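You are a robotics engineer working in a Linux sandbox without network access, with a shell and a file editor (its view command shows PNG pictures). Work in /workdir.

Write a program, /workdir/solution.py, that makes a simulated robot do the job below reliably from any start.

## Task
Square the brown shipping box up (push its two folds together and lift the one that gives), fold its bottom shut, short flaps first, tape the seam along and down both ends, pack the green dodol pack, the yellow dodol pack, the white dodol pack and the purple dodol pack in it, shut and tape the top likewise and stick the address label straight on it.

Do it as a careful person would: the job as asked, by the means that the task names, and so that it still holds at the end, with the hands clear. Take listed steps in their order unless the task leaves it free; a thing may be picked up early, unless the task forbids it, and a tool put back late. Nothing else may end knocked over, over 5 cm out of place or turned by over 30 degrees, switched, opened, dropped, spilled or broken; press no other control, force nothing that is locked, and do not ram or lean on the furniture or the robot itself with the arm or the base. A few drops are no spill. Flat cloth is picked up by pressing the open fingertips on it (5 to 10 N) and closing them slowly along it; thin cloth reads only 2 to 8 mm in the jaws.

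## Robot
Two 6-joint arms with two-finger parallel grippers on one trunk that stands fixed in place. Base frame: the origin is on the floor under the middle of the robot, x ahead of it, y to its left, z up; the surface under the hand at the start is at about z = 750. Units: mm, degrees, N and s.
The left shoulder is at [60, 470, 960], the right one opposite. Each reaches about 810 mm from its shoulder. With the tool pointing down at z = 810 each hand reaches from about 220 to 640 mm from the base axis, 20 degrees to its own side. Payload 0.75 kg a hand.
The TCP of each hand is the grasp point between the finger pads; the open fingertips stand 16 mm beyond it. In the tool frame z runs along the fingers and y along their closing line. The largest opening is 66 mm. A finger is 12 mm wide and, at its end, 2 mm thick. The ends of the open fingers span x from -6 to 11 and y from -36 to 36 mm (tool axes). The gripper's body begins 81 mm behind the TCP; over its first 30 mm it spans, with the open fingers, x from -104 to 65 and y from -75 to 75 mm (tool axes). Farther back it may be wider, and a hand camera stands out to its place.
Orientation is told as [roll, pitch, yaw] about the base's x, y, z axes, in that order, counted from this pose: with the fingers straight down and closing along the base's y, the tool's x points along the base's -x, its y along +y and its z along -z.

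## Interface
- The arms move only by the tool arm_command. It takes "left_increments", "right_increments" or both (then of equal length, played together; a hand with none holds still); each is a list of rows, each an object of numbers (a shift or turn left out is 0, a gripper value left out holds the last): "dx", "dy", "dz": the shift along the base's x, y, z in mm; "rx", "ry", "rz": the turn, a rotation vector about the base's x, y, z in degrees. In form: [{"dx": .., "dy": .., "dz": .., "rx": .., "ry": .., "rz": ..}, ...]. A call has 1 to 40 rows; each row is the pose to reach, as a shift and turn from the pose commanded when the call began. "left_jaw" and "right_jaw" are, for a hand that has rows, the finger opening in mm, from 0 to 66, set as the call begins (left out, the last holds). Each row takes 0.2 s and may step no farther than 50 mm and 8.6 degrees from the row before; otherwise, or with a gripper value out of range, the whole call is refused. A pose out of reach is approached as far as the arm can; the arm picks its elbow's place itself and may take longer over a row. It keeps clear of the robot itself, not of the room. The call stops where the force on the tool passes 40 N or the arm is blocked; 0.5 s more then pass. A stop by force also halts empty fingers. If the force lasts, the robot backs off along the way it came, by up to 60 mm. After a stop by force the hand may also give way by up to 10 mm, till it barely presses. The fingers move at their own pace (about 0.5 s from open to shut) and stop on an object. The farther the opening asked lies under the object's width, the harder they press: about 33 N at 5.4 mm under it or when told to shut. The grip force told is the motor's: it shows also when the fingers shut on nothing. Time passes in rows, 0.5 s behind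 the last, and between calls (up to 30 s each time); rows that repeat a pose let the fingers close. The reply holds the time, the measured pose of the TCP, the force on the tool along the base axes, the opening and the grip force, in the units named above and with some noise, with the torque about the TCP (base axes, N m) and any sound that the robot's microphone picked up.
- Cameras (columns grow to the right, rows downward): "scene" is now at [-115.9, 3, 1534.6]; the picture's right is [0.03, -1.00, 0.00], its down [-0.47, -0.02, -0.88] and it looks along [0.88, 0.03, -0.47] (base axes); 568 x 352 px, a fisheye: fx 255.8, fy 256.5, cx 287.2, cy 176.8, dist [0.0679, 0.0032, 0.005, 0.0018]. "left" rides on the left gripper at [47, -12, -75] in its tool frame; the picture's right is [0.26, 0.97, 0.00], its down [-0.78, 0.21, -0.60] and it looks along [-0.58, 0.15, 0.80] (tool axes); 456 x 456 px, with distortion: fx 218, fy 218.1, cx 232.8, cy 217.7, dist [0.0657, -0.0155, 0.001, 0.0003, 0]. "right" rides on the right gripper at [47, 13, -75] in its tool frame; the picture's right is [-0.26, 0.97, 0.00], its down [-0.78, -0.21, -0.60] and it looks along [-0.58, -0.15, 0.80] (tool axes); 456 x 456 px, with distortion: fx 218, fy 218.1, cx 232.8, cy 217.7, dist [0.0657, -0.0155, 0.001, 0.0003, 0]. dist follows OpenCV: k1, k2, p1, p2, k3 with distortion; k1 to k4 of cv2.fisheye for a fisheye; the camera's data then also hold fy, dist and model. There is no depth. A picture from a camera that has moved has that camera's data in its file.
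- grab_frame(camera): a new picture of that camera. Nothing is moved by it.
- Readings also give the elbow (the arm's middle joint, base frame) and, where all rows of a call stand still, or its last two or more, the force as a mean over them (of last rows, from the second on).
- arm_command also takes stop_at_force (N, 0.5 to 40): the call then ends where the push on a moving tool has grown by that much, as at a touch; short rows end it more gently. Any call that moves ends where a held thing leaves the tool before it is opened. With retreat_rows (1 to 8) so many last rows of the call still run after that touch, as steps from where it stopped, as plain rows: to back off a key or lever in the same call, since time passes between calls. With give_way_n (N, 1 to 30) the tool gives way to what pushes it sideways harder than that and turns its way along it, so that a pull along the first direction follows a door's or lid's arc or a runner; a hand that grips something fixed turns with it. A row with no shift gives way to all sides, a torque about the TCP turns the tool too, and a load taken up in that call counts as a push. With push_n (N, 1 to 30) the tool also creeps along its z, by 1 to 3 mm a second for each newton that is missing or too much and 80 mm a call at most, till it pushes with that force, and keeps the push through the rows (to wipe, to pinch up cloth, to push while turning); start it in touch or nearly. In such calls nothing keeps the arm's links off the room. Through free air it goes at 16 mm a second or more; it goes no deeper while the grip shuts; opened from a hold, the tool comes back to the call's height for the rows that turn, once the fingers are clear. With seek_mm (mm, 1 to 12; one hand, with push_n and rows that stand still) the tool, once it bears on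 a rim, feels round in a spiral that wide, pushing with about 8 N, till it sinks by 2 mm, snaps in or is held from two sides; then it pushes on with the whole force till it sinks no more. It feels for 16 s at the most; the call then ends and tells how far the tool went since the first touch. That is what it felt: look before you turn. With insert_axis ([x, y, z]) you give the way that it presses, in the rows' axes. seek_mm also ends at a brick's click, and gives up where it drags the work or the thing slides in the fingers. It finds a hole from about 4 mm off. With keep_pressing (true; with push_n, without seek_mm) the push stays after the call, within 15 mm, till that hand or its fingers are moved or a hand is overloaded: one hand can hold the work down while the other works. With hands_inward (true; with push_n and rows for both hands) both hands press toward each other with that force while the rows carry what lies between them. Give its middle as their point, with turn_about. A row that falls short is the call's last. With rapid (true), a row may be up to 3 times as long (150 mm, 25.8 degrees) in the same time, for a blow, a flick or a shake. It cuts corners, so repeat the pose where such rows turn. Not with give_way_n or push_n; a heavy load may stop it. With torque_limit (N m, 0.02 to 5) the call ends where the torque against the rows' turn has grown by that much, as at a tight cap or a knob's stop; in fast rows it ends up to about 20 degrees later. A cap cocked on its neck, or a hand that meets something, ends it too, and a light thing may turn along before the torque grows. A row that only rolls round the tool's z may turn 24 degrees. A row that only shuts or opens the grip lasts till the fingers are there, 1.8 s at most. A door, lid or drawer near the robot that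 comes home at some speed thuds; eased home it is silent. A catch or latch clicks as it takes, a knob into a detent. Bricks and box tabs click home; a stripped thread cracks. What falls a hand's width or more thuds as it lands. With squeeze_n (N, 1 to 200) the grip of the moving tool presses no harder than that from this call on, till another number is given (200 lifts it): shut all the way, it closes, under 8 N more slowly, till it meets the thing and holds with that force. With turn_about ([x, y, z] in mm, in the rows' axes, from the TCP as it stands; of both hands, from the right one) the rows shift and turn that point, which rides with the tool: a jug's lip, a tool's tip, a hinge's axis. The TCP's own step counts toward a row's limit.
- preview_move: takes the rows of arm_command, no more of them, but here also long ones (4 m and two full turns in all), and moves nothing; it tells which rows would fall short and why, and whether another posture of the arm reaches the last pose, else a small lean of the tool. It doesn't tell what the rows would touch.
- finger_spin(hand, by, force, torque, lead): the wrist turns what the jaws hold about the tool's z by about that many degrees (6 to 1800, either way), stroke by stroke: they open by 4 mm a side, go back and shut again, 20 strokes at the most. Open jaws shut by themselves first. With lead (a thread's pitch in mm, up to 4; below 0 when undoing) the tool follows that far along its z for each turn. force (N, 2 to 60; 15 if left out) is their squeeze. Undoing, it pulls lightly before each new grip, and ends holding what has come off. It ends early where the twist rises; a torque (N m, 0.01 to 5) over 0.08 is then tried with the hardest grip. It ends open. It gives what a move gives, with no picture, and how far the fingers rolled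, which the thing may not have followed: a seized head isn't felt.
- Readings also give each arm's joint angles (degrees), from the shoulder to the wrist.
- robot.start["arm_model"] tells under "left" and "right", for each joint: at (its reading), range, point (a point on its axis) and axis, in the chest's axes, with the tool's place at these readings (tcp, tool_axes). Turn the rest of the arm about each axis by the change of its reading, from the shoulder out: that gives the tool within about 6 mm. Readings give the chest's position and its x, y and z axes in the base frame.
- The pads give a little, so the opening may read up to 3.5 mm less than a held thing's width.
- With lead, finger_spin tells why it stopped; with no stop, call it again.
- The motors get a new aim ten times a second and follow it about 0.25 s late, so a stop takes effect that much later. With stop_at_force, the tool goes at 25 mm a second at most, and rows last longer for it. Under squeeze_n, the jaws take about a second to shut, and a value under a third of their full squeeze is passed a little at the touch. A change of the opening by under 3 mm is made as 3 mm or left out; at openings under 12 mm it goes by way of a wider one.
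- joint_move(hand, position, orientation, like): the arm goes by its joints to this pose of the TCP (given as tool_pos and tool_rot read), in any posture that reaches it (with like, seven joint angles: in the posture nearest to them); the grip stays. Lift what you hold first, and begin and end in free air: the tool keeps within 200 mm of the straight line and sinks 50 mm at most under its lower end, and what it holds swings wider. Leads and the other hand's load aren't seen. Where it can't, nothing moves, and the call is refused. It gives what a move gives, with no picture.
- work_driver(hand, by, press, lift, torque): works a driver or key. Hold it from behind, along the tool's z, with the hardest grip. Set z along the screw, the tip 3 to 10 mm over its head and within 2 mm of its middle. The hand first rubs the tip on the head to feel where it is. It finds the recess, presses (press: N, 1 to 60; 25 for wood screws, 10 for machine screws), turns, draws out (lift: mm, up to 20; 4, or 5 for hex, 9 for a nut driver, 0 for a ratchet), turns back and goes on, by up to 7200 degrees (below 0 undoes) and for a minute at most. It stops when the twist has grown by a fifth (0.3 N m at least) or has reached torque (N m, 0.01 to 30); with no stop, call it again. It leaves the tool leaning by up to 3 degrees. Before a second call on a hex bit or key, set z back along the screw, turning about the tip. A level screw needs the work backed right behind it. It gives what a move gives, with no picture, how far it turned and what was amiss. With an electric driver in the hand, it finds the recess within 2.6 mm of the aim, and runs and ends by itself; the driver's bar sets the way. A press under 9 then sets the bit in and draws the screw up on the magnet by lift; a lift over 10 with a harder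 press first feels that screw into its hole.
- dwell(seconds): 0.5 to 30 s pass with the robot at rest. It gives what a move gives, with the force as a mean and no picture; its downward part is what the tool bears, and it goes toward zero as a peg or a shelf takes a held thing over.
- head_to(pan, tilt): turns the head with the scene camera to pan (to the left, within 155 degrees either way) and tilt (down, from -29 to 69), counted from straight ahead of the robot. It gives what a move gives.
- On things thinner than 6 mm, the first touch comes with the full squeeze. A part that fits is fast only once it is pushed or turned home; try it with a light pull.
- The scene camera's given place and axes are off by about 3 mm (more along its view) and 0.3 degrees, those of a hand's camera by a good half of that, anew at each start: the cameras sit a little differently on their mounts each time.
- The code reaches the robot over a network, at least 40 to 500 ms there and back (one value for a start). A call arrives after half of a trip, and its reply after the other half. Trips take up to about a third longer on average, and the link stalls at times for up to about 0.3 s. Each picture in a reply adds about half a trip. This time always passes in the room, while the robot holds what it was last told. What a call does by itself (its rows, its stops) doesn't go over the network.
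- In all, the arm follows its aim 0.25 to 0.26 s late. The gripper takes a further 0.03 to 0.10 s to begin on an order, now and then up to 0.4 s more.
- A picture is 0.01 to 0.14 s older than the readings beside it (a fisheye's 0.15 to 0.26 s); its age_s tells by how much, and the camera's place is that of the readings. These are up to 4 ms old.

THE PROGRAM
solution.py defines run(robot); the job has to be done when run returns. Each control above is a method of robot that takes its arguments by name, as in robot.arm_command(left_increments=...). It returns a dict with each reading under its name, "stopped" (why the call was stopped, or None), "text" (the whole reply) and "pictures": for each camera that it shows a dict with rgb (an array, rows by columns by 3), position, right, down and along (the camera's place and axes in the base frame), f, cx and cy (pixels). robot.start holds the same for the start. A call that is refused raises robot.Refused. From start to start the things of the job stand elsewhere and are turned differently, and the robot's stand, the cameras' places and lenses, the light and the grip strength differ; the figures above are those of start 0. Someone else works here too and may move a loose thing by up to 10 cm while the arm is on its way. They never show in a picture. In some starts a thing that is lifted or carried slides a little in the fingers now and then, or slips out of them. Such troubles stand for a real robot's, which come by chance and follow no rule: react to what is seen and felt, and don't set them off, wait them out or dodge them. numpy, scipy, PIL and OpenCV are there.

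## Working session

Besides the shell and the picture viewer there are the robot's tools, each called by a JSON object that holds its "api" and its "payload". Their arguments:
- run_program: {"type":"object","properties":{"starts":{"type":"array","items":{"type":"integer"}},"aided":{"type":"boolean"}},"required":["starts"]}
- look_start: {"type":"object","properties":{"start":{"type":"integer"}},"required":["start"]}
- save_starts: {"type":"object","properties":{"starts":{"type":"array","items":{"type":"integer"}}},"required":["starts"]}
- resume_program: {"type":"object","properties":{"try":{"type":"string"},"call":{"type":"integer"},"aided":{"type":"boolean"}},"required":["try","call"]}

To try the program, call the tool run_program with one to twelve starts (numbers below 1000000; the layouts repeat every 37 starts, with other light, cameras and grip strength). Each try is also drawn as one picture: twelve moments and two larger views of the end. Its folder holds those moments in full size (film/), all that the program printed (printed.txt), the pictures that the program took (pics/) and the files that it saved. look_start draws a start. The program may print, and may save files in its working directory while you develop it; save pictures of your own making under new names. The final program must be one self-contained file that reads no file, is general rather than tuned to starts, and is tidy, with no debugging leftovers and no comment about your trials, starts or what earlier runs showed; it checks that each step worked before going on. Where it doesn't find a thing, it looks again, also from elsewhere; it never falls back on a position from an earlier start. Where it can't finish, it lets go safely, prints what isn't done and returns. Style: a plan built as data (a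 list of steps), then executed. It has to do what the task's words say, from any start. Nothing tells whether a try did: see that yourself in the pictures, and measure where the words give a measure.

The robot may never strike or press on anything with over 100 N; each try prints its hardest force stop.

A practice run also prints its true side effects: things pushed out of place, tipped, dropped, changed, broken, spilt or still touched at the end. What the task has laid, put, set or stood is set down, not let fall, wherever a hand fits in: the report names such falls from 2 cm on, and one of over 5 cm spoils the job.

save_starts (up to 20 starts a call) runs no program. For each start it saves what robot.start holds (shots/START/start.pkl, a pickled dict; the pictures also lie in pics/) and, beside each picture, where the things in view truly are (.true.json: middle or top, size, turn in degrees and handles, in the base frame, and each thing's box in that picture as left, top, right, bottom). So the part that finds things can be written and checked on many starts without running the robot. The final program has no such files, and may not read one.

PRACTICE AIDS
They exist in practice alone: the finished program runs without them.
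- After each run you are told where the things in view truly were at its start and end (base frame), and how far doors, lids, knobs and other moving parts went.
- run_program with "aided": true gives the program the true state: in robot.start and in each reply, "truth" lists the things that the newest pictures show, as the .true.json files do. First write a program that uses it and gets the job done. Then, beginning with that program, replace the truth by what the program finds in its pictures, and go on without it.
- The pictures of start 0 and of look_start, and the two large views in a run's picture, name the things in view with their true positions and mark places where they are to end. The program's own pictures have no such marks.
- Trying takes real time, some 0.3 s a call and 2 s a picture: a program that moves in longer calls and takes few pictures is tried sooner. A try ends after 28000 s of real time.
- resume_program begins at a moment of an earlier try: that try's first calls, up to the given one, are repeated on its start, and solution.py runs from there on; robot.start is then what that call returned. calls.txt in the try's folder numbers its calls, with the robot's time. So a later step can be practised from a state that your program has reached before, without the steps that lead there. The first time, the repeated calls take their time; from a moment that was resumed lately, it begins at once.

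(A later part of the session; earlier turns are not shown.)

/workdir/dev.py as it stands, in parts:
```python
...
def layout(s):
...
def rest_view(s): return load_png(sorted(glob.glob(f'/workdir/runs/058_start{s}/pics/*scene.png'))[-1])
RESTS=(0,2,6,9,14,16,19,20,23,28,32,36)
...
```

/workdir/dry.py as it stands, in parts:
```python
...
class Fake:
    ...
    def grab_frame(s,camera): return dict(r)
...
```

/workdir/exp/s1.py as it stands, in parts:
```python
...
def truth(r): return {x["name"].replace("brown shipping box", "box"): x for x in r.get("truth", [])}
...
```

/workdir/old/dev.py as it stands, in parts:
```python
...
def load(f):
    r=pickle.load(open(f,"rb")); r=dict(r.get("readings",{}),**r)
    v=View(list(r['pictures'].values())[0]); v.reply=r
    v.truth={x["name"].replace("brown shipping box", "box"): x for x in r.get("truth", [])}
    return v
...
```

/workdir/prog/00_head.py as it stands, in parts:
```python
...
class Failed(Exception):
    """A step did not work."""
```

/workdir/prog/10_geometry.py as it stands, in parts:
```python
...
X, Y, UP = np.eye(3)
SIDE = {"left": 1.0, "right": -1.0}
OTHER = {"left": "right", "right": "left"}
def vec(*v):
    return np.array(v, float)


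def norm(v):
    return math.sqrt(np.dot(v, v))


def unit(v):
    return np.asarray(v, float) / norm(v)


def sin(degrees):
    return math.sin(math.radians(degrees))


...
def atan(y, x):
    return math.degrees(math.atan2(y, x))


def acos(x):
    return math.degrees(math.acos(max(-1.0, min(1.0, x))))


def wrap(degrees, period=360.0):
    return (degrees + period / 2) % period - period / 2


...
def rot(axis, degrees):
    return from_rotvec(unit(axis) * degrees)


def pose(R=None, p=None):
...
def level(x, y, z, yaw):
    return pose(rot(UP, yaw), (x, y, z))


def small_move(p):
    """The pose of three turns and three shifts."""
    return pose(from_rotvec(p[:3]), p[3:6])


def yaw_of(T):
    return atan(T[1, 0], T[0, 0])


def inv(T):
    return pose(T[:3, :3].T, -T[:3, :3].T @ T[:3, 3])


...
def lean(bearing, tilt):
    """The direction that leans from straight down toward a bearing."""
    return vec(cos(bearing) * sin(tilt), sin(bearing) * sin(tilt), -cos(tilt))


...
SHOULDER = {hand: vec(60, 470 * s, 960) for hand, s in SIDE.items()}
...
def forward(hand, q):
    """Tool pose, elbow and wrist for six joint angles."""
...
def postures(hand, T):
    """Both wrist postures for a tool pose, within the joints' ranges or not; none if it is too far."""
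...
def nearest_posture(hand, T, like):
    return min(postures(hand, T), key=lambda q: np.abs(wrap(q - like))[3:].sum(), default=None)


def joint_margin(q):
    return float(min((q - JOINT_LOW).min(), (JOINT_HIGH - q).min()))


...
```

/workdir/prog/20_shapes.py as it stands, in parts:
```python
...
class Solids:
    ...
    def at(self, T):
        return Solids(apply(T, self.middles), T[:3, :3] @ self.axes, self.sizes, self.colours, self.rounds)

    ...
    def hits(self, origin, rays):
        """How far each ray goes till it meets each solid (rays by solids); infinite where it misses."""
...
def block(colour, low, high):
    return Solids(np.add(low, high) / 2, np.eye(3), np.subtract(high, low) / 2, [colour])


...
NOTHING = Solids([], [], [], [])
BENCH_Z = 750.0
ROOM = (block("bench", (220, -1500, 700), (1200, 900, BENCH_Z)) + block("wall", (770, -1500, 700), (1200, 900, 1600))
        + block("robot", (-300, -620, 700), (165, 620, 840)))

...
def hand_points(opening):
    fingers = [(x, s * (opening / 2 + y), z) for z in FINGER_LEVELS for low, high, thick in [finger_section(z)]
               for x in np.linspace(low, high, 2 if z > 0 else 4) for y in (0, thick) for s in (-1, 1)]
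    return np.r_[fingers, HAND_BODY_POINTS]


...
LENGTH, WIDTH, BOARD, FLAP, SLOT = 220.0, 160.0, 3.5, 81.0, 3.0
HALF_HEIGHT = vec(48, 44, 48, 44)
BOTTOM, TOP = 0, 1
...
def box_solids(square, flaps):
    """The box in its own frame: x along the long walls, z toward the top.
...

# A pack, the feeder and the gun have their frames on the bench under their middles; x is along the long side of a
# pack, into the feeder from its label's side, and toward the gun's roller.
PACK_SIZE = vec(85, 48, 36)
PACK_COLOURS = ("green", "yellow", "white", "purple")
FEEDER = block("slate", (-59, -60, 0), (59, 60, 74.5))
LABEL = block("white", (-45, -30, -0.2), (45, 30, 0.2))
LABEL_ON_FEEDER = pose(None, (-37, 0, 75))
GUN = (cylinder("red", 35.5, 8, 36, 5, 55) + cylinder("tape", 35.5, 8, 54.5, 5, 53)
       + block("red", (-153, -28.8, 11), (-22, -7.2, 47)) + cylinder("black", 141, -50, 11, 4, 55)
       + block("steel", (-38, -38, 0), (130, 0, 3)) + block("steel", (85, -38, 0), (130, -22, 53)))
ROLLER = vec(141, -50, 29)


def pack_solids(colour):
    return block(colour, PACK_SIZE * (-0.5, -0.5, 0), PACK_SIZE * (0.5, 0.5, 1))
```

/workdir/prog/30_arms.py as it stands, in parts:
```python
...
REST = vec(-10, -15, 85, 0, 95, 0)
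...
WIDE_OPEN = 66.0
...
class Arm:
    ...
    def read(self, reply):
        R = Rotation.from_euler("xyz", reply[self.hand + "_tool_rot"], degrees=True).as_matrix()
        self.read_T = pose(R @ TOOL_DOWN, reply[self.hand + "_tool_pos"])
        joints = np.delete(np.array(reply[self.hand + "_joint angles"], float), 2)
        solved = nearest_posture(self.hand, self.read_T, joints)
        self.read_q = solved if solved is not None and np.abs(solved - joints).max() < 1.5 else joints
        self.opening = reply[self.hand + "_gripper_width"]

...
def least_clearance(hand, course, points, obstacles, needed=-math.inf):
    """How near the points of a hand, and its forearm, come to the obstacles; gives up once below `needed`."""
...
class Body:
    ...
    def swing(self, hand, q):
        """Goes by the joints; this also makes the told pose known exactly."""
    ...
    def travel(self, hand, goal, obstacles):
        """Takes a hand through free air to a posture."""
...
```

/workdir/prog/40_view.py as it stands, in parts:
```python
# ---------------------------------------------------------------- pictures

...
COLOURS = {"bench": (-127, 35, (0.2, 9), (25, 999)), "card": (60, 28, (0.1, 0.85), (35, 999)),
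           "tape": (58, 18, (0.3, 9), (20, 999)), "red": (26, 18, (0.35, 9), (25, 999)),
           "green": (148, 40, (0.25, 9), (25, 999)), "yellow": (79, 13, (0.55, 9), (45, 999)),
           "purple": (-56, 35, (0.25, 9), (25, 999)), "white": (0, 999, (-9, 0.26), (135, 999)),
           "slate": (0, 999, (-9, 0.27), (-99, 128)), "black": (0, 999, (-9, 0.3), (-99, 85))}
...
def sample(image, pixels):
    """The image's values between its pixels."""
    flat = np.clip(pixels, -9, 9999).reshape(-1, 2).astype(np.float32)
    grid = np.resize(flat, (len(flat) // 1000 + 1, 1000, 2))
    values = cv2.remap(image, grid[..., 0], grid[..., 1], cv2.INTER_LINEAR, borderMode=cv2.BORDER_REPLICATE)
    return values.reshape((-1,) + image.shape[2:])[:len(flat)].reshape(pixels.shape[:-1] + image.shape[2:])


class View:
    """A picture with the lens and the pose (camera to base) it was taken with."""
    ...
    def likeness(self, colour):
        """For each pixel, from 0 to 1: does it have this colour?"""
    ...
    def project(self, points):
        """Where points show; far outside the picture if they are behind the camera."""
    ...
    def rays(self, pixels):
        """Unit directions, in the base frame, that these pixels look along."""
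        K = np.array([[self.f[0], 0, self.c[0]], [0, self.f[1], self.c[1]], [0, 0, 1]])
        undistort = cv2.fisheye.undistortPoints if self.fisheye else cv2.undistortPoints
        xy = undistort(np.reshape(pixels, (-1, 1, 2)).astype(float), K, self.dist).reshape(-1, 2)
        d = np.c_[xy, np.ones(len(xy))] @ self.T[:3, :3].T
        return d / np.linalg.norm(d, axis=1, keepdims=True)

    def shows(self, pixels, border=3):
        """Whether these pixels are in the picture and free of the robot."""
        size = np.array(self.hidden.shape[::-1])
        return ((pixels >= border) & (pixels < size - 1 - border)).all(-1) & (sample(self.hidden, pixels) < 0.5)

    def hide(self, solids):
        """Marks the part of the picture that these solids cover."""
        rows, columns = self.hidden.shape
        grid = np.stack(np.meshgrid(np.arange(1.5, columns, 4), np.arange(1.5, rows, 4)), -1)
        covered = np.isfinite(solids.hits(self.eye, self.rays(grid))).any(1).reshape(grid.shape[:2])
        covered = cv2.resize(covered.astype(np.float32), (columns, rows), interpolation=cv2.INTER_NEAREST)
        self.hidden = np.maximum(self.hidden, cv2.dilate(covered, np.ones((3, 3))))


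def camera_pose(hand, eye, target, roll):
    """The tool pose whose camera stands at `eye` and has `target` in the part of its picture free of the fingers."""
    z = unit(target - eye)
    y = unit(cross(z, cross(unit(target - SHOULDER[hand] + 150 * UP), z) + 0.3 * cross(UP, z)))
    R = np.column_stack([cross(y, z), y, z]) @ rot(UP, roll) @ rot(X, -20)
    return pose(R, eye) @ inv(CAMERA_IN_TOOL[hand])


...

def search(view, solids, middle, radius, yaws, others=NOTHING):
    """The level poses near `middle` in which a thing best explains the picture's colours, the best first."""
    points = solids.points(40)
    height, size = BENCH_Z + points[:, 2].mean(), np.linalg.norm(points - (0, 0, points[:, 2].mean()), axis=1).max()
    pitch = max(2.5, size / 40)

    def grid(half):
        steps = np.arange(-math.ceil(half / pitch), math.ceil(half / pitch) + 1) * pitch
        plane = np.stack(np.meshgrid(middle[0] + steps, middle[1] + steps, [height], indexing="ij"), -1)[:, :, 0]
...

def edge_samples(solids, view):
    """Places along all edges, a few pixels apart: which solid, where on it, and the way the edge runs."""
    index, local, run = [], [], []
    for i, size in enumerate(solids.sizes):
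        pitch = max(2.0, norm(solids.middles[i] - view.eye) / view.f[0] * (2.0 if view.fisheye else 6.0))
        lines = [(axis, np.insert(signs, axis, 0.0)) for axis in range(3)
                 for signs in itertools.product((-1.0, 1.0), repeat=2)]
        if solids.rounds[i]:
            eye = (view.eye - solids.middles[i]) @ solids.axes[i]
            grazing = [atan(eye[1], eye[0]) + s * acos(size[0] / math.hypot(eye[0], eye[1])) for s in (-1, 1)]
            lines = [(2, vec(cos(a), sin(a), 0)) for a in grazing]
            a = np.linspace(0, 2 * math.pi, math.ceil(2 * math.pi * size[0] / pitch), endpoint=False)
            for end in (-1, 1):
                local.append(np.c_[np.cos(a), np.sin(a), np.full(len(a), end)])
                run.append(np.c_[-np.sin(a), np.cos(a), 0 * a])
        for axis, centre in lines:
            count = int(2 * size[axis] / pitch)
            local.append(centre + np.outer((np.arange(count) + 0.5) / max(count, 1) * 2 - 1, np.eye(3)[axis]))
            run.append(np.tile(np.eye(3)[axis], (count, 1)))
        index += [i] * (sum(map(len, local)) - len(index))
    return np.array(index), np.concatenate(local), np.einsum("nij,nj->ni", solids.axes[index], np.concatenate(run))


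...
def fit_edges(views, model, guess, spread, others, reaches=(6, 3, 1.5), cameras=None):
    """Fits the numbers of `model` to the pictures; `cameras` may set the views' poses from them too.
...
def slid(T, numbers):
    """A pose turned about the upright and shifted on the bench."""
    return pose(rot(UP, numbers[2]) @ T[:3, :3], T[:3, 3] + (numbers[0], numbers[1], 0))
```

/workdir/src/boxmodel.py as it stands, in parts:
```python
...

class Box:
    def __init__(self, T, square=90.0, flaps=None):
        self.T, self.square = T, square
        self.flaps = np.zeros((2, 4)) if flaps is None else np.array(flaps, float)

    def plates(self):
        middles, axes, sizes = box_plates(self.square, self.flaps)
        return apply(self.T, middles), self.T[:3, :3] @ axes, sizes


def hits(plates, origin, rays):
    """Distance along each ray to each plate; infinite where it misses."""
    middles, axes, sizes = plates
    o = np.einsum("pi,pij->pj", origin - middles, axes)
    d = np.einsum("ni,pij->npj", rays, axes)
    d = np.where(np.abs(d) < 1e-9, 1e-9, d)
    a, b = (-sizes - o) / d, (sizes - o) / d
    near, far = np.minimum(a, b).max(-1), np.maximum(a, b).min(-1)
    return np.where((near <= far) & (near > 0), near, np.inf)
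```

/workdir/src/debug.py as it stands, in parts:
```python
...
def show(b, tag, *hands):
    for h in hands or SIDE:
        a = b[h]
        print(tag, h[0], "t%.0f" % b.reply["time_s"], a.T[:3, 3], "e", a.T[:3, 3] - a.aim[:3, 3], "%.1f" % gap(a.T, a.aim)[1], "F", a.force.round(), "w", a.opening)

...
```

View /workdir/v/a.png

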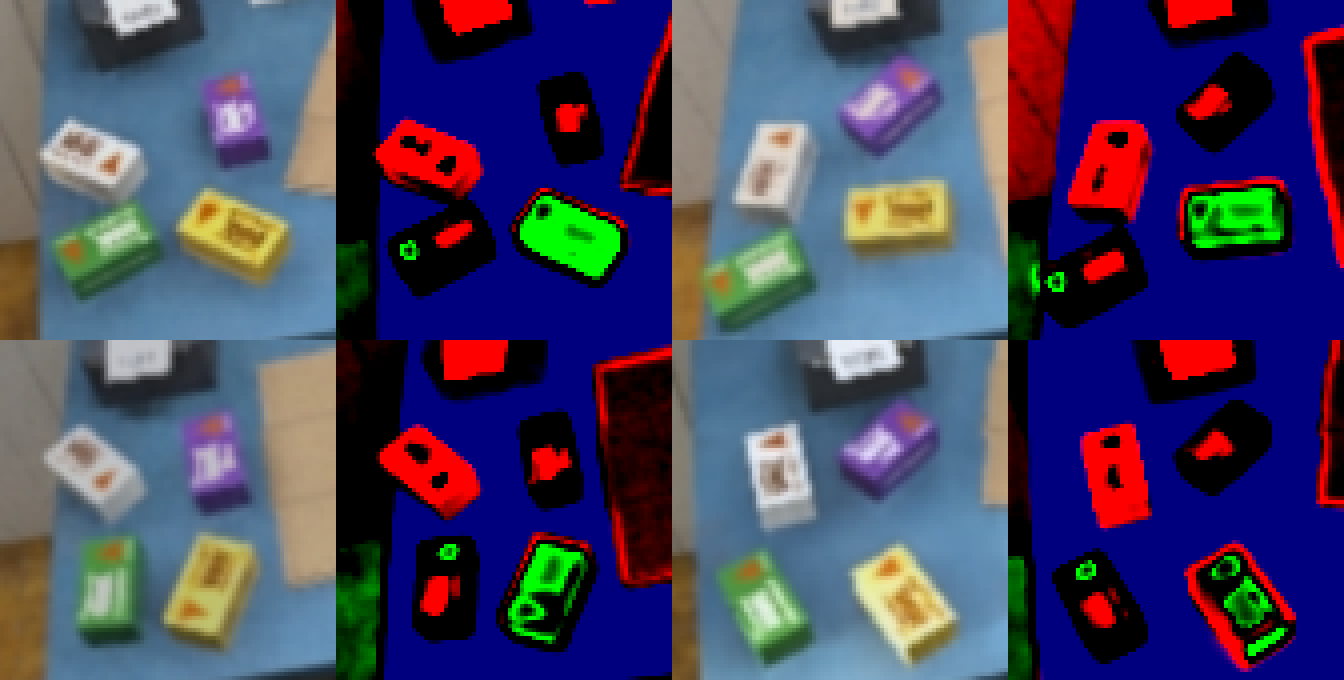

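```bash
cd /workdir && python3 - <<'EOF'
s=open('prog/40_view.py').read()
s=s.replace('"yellow": (79, 13, (0.55, 9), (45, 999))','"yellow": (86, 17, (0.26, 9), (45, 999))')
a=s.index('    def hide(self, solids):'); b=s.index('def camera_pose')
s=s[:a]+'''    def covered(self, solids):
        """A coarse mask of the part of the picture that these solids cover."""
        rows, columns = self.hidden.shape
        grid = np.stack(np.meshgrid(np.arange(1.5, columns, 4), np.arange(1.5, rows, 4)), -1)
        mask = np.isfinite(solids.hits(self.eye, self.rays(grid))).any(1).reshape(grid.shape[:2])
        return cv2.resize(mask.astype(np.float32), (columns, rows), interpolation=cv2.INTER_LINEAR)


'''+s[b:]
a=s.index('def search('); b=s.index('def edge_samples')
s=s[:a]+'''def search(view, solids, middle, radius, yaws, known):
    """Level poses near `middle` in which a thing explains the picture's colours, with their scores, the best first.

    `known` masks what other things cover.
    """
    points = solids.points(40)
    height, size = points[:, 2].mean(), np.linalg.norm(points - UP * points[:, 2].mean(), axis=1).max()
    pitch = max(2.5, size / 32, radius / 140)

    def grid(half):
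        steps = np.arange(-math.ceil(half / pitch), math.ceil(half / pitch) + 1) * pitch
        return np.stack(np.meshgrid(middle[0] + steps, middle[1] + steps, BENCH_Z + height, indexing="ij"), -1)[:, :, 0]

    plane, patch = grid(radius + 1.5 * size), grid(1.5 * size)
    pixels = view.project(plane)
    free = view.shows(pixels) * (1 - sample(known, pixels))
    colours = [colour for colour in dict.fromkeys(solids.colours) if colour in COLOURS]
    maps = {c: ((sample(view.likeness(c), pixels) - 0.35) * free).astype(np.float32) for c in colours + ["bench"]}
    scores = []
    for yaw in yaws:
        depth = solids.at(level(*middle[:2], BENCH_Z, yaw)).hits(view.eye, (patch - view.eye).reshape(-1, 3))
        seen = np.where(np.isfinite(depth.min(1)), np.array(solids.colours)[depth.argmin(1)], "")
        seen = seen.reshape(patch.shape[:2])
        inside = (seen != "").astype(np.float32)
        ring = cv2.dilate(inside, np.ones((7, 7))) - inside
        inside, ring = inside / inside.sum(), ring / ring.sum()
        scores.append(cv2.filter2D(maps["bench"], -1, 0.4 * ring - inside) + sum(
            cv2.filter2D(maps[c], -1, inside * (seen == c) - 0.6 * ring / len(colours)) for c in colours))
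    score, turn = np.max(scores, 0), np.argmax(scores, 0)
    allowed = (np.linalg.norm(plane[..., :2] - middle[:2], axis=-1) <= radius) & (np.abs(plane[..., 0] - 490) < 270)
    found = []
    while allowed.any() and len(found) < 5:
        best = np.unravel_index(np.argmax(np.where(allowed, score, -9)), score.shape)
        found.append((score[best], level(*plane[best][:2], BENCH_Z, yaws[turn[best]])))
        allowed &= np.linalg.norm(plane - plane[best], axis=-1) > size
    return found


'''+s[b:]
s+='''def locate(views, solids, middle, radius, yaws, others):
    """Where on the bench a thing shows in the first view, refined in all of them; None if it does not show."""
    view, found = views[0], []
    known, rough = view.covered(others), []
    for score, T in search(view, solids, middle, radius, yaws, known):
        rough += search(view, solids, T[:3, 3], 25, yaw_of(T) + np.arange(-12, 13, 3), known)[:1] if score > 0.2 else []
    for score, T in rough:
        numbers, counts = fit_edges(views, lambda p: solids.at(slid(T, p)), np.zeros(3), (10, 10, 10), others + BENCH,
                                    (3, 2, 1.5) if view.fisheye else (9, 4, 2))
        expected, fitting = counts.sum(0)
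        if score > 0.35 and fitting >= max(12, 0.45 * expected):
            found.append((score + fitting / expected, slid(T, numbers)))
    return max(found, key=lambda pair: pair[0])[1] if found else None


'''
open('prog/40_view.py','w').write(s)
s=open('prog/20_shapes.py').read()
s=s.replace('''ROOM = (block("bench", (220, -1500, 700), (1200, 900, BENCH_Z)) + block("wall", (770, -1500, 700), (1200, 900, 1600))
        + block("robot", (-300, -620, 700), (165, 620, 840)))''','''BENCH = block("bench", (220, -1500, 700), (1200, 900, BENCH_Z))
ROOM = BENCH + block("wall", (760, -1500, 700), (1200, 900, 1600)) + block("robot", (-300, -620, 700), (165, 620, 840))''')
s=s.replace('''# A pack, the feeder and''','''class Box:
    """The box's stance ("lying", "bottom up" or "upright"), its place on the bench and how it is folded."""

    def __init__(self, stance, place, square=90.0, flaps=np.zeros((2, 4))):
        self.stance, self.place, self.square, self.flaps = stance, place, square, np.array(flaps, float)

    def but(self, **changes):
        return Box(**dict(vars(self), **changes))

    @property
    def frame(self):
        """Its own frame in that of its place, whose x runs along the long walls."""
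        if self.stance == "lying":
            return pose(np.column_stack([-X, UP, Y]), UP * (BOARD + WIDTH / 2 * sin(self.square)))
        if self.stance == "bottom up":
            return pose(rot(X, 180), UP * (HALF_HEIGHT[0] + FLAP))
        return pose(None, UP * (HALF_HEIGHT[0] + BOARD))

    def shape(self):
        return box_solids(self.square, self.flaps).at(self.frame)

    def solids(self):
        return self.shape().at(self.place)


# A pack, the feeder and''')
s=s.replace('''def pack_solids(colour):
    return block(colour, PACK_SIZE * (-0.5, -0.5, 0), PACK_SIZE * (0.5, 0.5, 1))
''','''SHAPES = {colour: block(colour, PACK_SIZE * (-0.5, -0.5, 0), PACK_SIZE * (0.5, 0.5, 1)) for colour in PACK_COLOURS}
SHAPES.update(feeder=FEEDER + LABEL.at(LABEL_ON_FEEDER), gun=GUN)
''').replace("ROLLER = vec(141, -50, 29)\n\n\n","ROLLER = vec(141, -50, 29)\n")
open('prog/20_shapes.py','w').write(s)
EOF
cat > prog/50_world.py <<'EOF'
# ---------------------------------------------------------------- what the robot knows of the bench

BENCH_MIDDLE, BENCH_RADIUS = vec(490, -150, BENCH_Z), 560.0
HEAD_POSES = ((-12, 52), (0, 45), (-25, 45))
YAWS = dict({colour: np.arange(0, 180, 15) for colour in PACK_COLOURS},
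            feeder=np.arange(-60, 61, 12), gun=np.arange(-180, 180, 12))


class World(Body):
    """The robot with its cameras, and where it last saw the things."""

    def __init__(self, robot):
        super().__init__(robot)
        start = {camera: View(picture) for camera, picture in robot.start["pictures"].items()}
        self.gains = {camera: view.gains for camera, view in start.items()}
        self.in_tool = {hand: inv(self[hand].read_T) @ start[hand].T for hand in SIDE}
        self.head_mount = np.eye(4)
        self.box, self.places, self.shapes = None, {}, dict(SHAPES)
        self.near_edge, self.left_edge = None, None

    def look(self, camera):
        view = View(self.robot.grab_frame(camera=camera)["pictures"][camera], self.gains[camera])
        self.gains[camera], view.camera, view.given = view.gains, camera, view.T
        if camera in SIDE:
            last = self[camera].read_q
            q = nearest_posture(camera, view.given @ inv(self.in_tool[camera]), last)
            view.read_q = q if q is not None and np.abs(q - last).max() < 1.5 else last
        self.place_camera(view)
        view.hidden = (view.covered(self["left"].solids() + self["right"].solids()) > 0.1).astype(np.float32)
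        return view

    def place_camera(self, view):
        if view.camera in SIDE:
            arm = self[view.camera]
            view.T = forward(arm.hand, view.read_q + arm.offsets)[0] @ self.in_tool[arm.hand] @ arm.mount
        else:
            view.T = view.given @ self.head_mount

    def things(self, *but):
        """The solids of all things that stand on the bench, but for the named ones."""
        solids = self.box.solids() if self.box and "box" not in but else NOTHING
        for name, place in self.places.items():
            if name not in but:
                solids = solids + self.shapes[name].at(place)
        return solids

    def go_to(self, hand, goal):
        self.travel(hand, goal, self.things())

    def rest(self, *hands):
        for hand in hands:
            if np.abs(self[hand].aim_q - REST).max() > 1:
                self.go_to(hand, REST)

    def viewpoint(self, hand, target, distance):
        """The nearest posture from which a hand's camera looks down on a point."""
        arm, home, found = self[hand], SHOULDER[hand] - target, []
        obstacles = self.things() + ROOM + self[OTHER[hand]].solids()
        for tilt, aside, roll in itertools.product((10, 25, 40, 55), (0, -50, 50), (0, 60, -60, 120, -120, 180)):
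            eye = target + lean(atan(home[1], home[0]) + aside, 180 - tilt) * distance
            for q in postures(hand, camera_pose(hand, eye, target, roll)):
                if joint_margin(q) > 6 and least_clearance(hand, [q], arm.points(), obstacles) > 26:
                    found.append((tilt + np.abs(q - arm.q).sum() / 8, q))
        if not found:
            raise Failed(f"the {hand} camera cannot get a view of {target.round()}")
        return min(found, key=lambda pair: pair[0])[1]

    def seek(self, name, shape, last, yaws, views):
        """Finds a thing in the given pictures; failing that, with the arms out of the way; then from a hand."""
        near = BENCH_MIDDLE if last is None else last[:3, 3]
        hand = "right" if near[1] < -60 else "left"
        for attempt in range(3):
            if attempt == 1:
                self.rest(*(h for h in SIDE if not self[h].push.any()))
                views = [self.look("scene")]
            elif attempt == 2 and not self[hand].push.any():
                self.go_to(hand, self.viewpoint(hand, near, 380))
                views = [self.look(hand)]
            for middle, radius in ((near, 130), (BENCH_MIDDLE, BENCH_RADIUS))[last is None:2 if attempt or last is None else 1]:
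                place = locate(views, shape, middle, radius, yaws, self.things(name))
                if place is not None:
                    return place
        raise Failed(f"cannot find the {name}")

    def find(self, name, *views):
        self.places[name] = self.seek(name, self.shapes[name], self.places.get(name), YAWS[name],
                                      views or [self.look("scene")])
        return self.places[name]

    def find_box(self, *views):
        """Finds the box in the stance and shape that it is taken to have, turned about as it was."""
        last = self.box.place
        yaws = (-90 if last is None else yaw_of(last)) + np.arange(-45, 46, 9)
        self.box.place = self.seek("box", self.box.shape(), last, yaws, views or [self.look("scene")])
        return self.box.place

    def find_bench_edges(self, view):
        xs, ys = np.arange(180.0, 700, 2), np.arange(-500.0, 600, 2)
        plane = np.stack(np.meshgrid(xs, ys, BENCH_Z, indexing="ij"), -1)[:, :, 0]
        blue = sample(view.likeness("bench"), view.project(plane)) > 0.5
        if blue.mean() < 0.1:
            raise Failed("cannot see the bench")
        self.near_edge, self.left_edge = xs[blue.mean(1) > 0.25].min(), ys[blue.mean(0) > 0.2].max()


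def survey(world):
    """Takes the arms out of the way and finds all things."""
    world.call("head_to", pan=HEAD_POSES[0][0], tilt=HEAD_POSES[0][1])
    for hand in SIDE:
        world.swing(hand, world[hand].q)
        world.travel(hand, REST, block("unknown", (220, -900, 700), (800, 600, 840)))
    view = world.look("scene")
    box = Box("lying", None, square=2.0)
    world.box = box.but(place=world.seek("box", box.shape(), None, np.arange(-135, -44, 9), [view]))
    for name in ("feeder", "gun", "green", "purple", "yellow", "white"):
        world.find(name, view)


def calibration_postures(world, hand, count):
    """Postures as unlike each other as can be from which a hand's camera sees the flat box."""
    rng, found, target = np.random.default_rng(1), [], world.box.place[:3, 3]
    obstacles, points = world.things() + ROOM, hand_points(WIDE_OPEN)
    for _ in range(1500):
        eye = rng.uniform((200, -120, 950), (600, 420, 1200)) * (1, SIDE[hand], 1)
        if 290 < norm(eye - target) < 600 and unit(eye - target)[2] > 0.5:
            found += [q for q in postures(hand, camera_pose(hand, eye, target, rng.uniform(-180, 180)))[:1]
                      if joint_margin(q) > 8 and q[4] > 20 and abs(q[3]) < 110
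                      and least_clearance(hand, [q], points, obstacles) > 55]
    chosen = found[:1]
    while 0 < len(chosen) < count:
        chosen.append(max(found, key=lambda q: min(norm((q - c) * (2, 2, 2, 1, 1.5, 0.5)) for c in chosen)))
    return sorted(chosen, key=lambda q: q[5])


def fit_calibration(world, views):
    """Fits the joints' offsets, the cameras' mounts and the flat box's place to its outline in all pictures."""
    shape, place = world.box.shape(), world.box.place

    def cameras(numbers):
        world.head_mount = small_move(numbers[3:9])
        for arm, own in zip(world.arms.values(), (numbers[9:21], numbers[21:])):
            arm.aim_q = arm.aim_q + own[:6] - arm.offsets
            arm.offsets, arm.mount = own[:6], small_move(own[6:])
        for view in views:
            world.place_camera(view)

    spread = np.r_[10, 10, 2, 0.3, 0.3, 0.3, 3, 3, 6, [1, 1, 1, 1.5, 1.5, 1.5, 0.17, 0.17, 0.17, 1.7, 1.7, 3.5] * 2]
    numbers, counts = fit_edges(views, lambda p: shape.at(slid(place, p)), np.zeros(33), spread,
                                world.things("box") + BENCH, (40, 20, 10, 5, 2.5, 1.5), cameras)
    world.box.place = slid(place, numbers)
    return counts[:, 1] / np.maximum(counts[:, 0], 1)


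def calibrate(world):
    """Measures how far the arms and cameras truly lie from their readings."""
    world.rest(*SIDE)
    views = [world.look("scene")]
    world.find_box(*views)
    for hand in SIDE:
        for q in calibration_postures(world, hand, 8):
            world.go_to(hand, q)
            views.append(world.look(hand))
        world.rest(hand)
    views.append(world.look("scene"))
    fits = fit_calibration(world, views)
    if np.sort(fits)[2] < 0.5 or min(fits[0], fits[-1]) < 0.6:
        raise Failed("the pictures of the flat box do not agree")
    for name in list(world.places):
        world.find(name, views[-1])
    world.find_bench_edges(views[-1])


EOF
cat > prog/95_debug.py <<'EOF'


# ---------------------------------------------------------------- development only
import pickle, sys, time, traceback, os
np.set_printoptions(precision=1, suppress=True, linewidth=200)
TRUTH, RECORD, OFFLINE = {}, [], False


class Recorder:
    def __init__(self, robot):
        self.robot, self.Refused, self.start = robot, robot.Refused, robot.start
        self.note("start", {}, robot.start)

    def note(self, name, arguments, reply):
        TRUTH.update({x["name"].replace("brown shipping box", "box"): dict(x, call=len(RECORD)) for x in reply.get("truth", [])})
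        if OFFLINE: RECORD.append(None); return
        r = dict(reply)
        r["pictures"] = {c: dict(p, rgb=cv2.imencode(".png", np.asarray(p["rgb"]))[1]) for c, p in reply.get("pictures", {}).items()}
        RECORD.append(None)
        with open("record.pkl", "ab") as f: pickle.dump((name, {k: v for k, v in arguments.items() if "increments" not in k}, r), f)

    def __getattr__(self, name):
        def call(**arguments):
            try: reply = getattr(self.robot, name)(**arguments)
            except self.Refused as e:
                self.note(name, arguments, {"refused": str(e)}); raise
            self.note(name, arguments, reply)
            return reply
        return call


def true_place(name):
    x = TRUTH.get({"gun": "red tape gun", "feeder": "address label"}.get(name, name + " dodol pack"))
    if x is None: return None
    if name == "feeder": return level(*x["centre"][:2], 825, x["yaw"] + 90) @ inv(LABEL_ON_FEEDER)
    return level(*x["centre"][:2], x["foot_top_z"][0], x["yaw"])


def true_box():
    """pose of the box's own frame, its square angle and flaps, from the newest truth"""
    parts = {k: x for k, x in TRUTH.items() if k == "box" or k.startswith("box ") and "now" in x}
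    if not parts: return None
    newest = max(x["call"] for x in parts.values())
    square = parts["box left wall"]["now"] if "box left wall" in parts else 2
    walls = [(x["call"], 180 - x["now"] if "back" in k else x["now"]) for k, x in parts.items() if "wall" in k]
    if walls: square = max(walls)[1]
    flaps = np.zeros((2, 4)); M = box_solids(square, flaps).middles; P, Q = [], []
    for w, n in enumerate(("front", "right", "back", "left")):
        x = parts.get("box %s wall" % n if w else "box")
        if x and x["call"] == newest: P.append(M[w]); Q.append(x["centre"])
        for e, s in ((BOTTOM, -1), (TOP, 1)):
            x = parts.get("box %s %s flap" % (n, ("bottom", "top")[e]))
            if x: flaps[e, w] = x["now"]
            if x and x["call"] == newest: P.append(M[w] + UP * s * HALF_HEIGHT[w]); Q.append(x["pivot"])
    if len(P) < 3: return None
    P, Q = np.array(P), np.array(Q, float)
    R = Rotation.align_vectors(Q - Q.mean(0), P - P.mean(0))[0].as_matrix()
    return pose(R, Q.mean(0) - R @ P.mean(0)), square, flaps


def place_error(A, B, period=360):
    return "-" if B is None else "%.1f %.1f %.1f" % (*(A[:2, 3] - B[:2, 3]), wrap(yaw_of(A) - yaw_of(B), period))


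def box_report(world):
    t = true_box()
    if t is None or world.box is None: return ""
    B = world.box; T = t[0] @ inv(B.frame)
    end = BOTTOM if B.stance != "upright" else TOP
    return "box %s %.0f %.0f %.0f err %s z %.1f tilt %.0f sq %.0f/%.0f flaps %s/%s" % (B.stance[0], *B.place[:2, 3], yaw_of(B.place), place_error(B.place, T, 180), T[2, 3] - 750, acos(T[2, 2]), B.square, t[1], B.flaps[end].round().astype(int), t[2][end].round().astype(int))


def save_state(world, index):
    if OFFLINE: return
    state = {k: v for k, v in vars(world).items() if k not in ("robot", "reply")}
    with open("state%02d.pkl" % index, "wb") as f: Pickler(f).dump((len(RECORD), state, dict(TRUTH)))


class Pickler(pickle.Pickler):
    def persistent_id(self, x):
        if isinstance(x, type) and x.__name__ in ("Arm", "Box", "Solids", "View"): return x.__name__


class Unpickler(pickle.Unpickler):
    def persistent_load(self, name): return globals()[name]


def load_state(world, path):
    with open(path, "rb") as f: calls, state, truth = Unpickler(f).load()
    vars(world).update(state); TRUTH.update({k: dict(x, call=-1) for k, x in truth.items()})
    return calls


EOF
cat > exp/s2.py <<'EOF'
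def run(robot):
    world = World(Recorder(robot))
    try:
        survey(world); save_state(world, 1)
        print(box_report(world), *[n + " " + place_error(T, true_place(n), 180) for n, T in world.places.items()], sep=" | ")
        t = time.process_time()
        try: calibrate(world)
        except Failed as e: print(e)
        print("cpu %.0f" % (time.process_time() - t), world["left"].offsets, world["right"].offsets, world.near_edge, world.left_edge); save_state(world, 2)
        print(box_report(world), *[n + " " + place_error(T, true_place(n), 180) for n, T in world.places.items()], sep=" | ")
        for h, n in (("left", "green"), ("left", "yellow"), ("left", "white"), ("left", "purple"), ("left", "feeder"), ("right", "gun")):
            world.go_to(h, world.viewpoint(h, world.places[n][:3, 3] + UP * 40, 220))
            v = world.look(h)
            T = locate([v], world.shapes[n], world.places[n][:3, 3], 130, YAWS[n], world.things(n))
            print(n, None if T is None else place_error(T, true_place(n), 180), end=" | ")
    except Exception: traceback.print_exc(file=sys.stdout)
    print("t", world.reply["time_s"])
EOF
cat >> dev.py <<'EOF'
def pack_solids(c): return SHAPES.get(c,SHAPES['white'])
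exec(compile(open('/workdir/prog/95_debug.py').read(),'95_debug.py','exec'))
EOF
cat > exp/find1.py <<'EOF'
exec(open('/workdir/dev.py').read())
for s in RESTS:
    v=rest_view(s); L=layout(s); others=NOTHING; line='%2d'%s; t=time.time()
    for k in ('flat','feeder','gun','green','purple','yellow','white'):
        S=SHAPES.get(k) or Box('lying',None,2).shape()
        T=locate([v],S,BENCH_MIDDLE,BENCH_RADIUS,YAWS.get(k,np.arange(-135,-44,9)),others)
        line+=' |%s %s'%(k[:2],'None' if T is None else place_error(T,L.get(k),180))
        if T is not None: others=others+S.at(T)
    print(line,'%.1fs'%(time.time()-t))
EOF
python3 exp/find1.py
```

```text
 0 |fl -1.3 -2.4 0.2 |fe -3.1 0.0 0.3 |gu -0.9 -2.5 -0.9 |gr -2.6 0.2 -1.0 |pu -3.4 0.5 0.8 |ye -1.6 -0.4 -0.9 |wh -1.5 0.8 0.4 3.9s
 2 |fl 7.6 2.1 0.2 |fe 7.0 3.7 -0.0 |gu 7.7 0.7 -1.0 |gr 4.5 4.9 1.7 |pu 6.2 3.8 2.2 |ye 6.0 2.7 -1.0 |wh 8.1 3.8 1.2 3.7s
 6 |fl 0.6 -2.4 0.4 |fe -4.4 -2.1 0.6 |gu 0.7 0.6 -0.7 |gr -2.4 -2.1 -0.1 |pu -2.3 -3.0 2.0 |ye -0.5 -3.1 -0.1 |wh -2.1 -2.5 0.2 3.7s
 9 |fl 1.3 0.5 0.2 |fe -4.3 2.7 1.0 |gu 3.4 1.0 -1.4 |gr -2.7 1.1 0.6 |pu -0.9 0.5 0.4 |ye -0.7 0.3 -0.7 |wh -1.7 1.3 2.1 3.7s
14 |fl 3.2 1.8 0.3 |fe 2.4 2.2 -0.1 |gu - |gr 2.2 1.5 -0.3 |pu 2.5 2.0 -0.6 |ye 2.7 2.9 -0.3 |wh 2.9 3.2 -0.1 3.8s
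16 |fl 6.7 -1.1 0.2 |fe 8.3 2.8 1.2 |gu - |gr 1.2 1.1 -0.6 |pu 4.0 1.9 1.1 |ye 3.6 0.8 0.6 |wh 5.1 2.9 -0.7 3.8s
19 |fl 3.3 2.4 0.4 |fe 3.2 5.3 0.4 |gu 4.7 2.5 -0.9 |gr 1.8 5.5 -1.0 |pu 0.7 4.3 0.6 |ye 0.5 5.3 -0.1 |wh 2.2 6.1 1.4 3.9s
20 |fl -0.9 2.5 -0.5 |fe -2.2 2.4 -0.2 |gu - |gr -3.1 3.7 -2.5 |pu -2.0 2.8 0.7 |ye -0.4 4.3 0.1 |wh -0.3 3.8 1.3 3.9s
23 |fl 7.6 2.8 -0.4 |fe 10.2 4.5 -1.0 |gu - |gr 6.5 4.6 1.3 |pu 6.1 4.9 0.6 |ye 6.7 4.1 0.8 |wh 7.7 4.9 -1.0 3.7s
28 |fl 4.5 5.5 0.4 |fe 3.8 8.0 0.5 |gu 5.0 6.9 -0.6 |gr 1.6 6.1 2.8 |pu 1.6 6.8 -2.5 |ye 3.4 5.7 1.6 |wh 3.3 6.7 -0.9 3.8s
32 |fl 11.4 7.4 -0.2 |fe 12.3 9.2 0.9 |gu 11.8 7.3 -0.8 |gr 7.7 8.3 -0.6 |pu 9.6 9.0 0.9 |ye 9.1 8.7 0.9 |wh 10.4 8.9 -0.4 3.4s
36 |fl 7.1 5.8 0.2 |fe 2.0 8.8 0.7 |gu 10.7 5.5 0.1 |gr 0.3 6.7 0.3 |pu 2.5 7.1 -0.6 |ye 2.5 5.9 0.3 |wh 1.7 7.3 -0.9 3.6s
```

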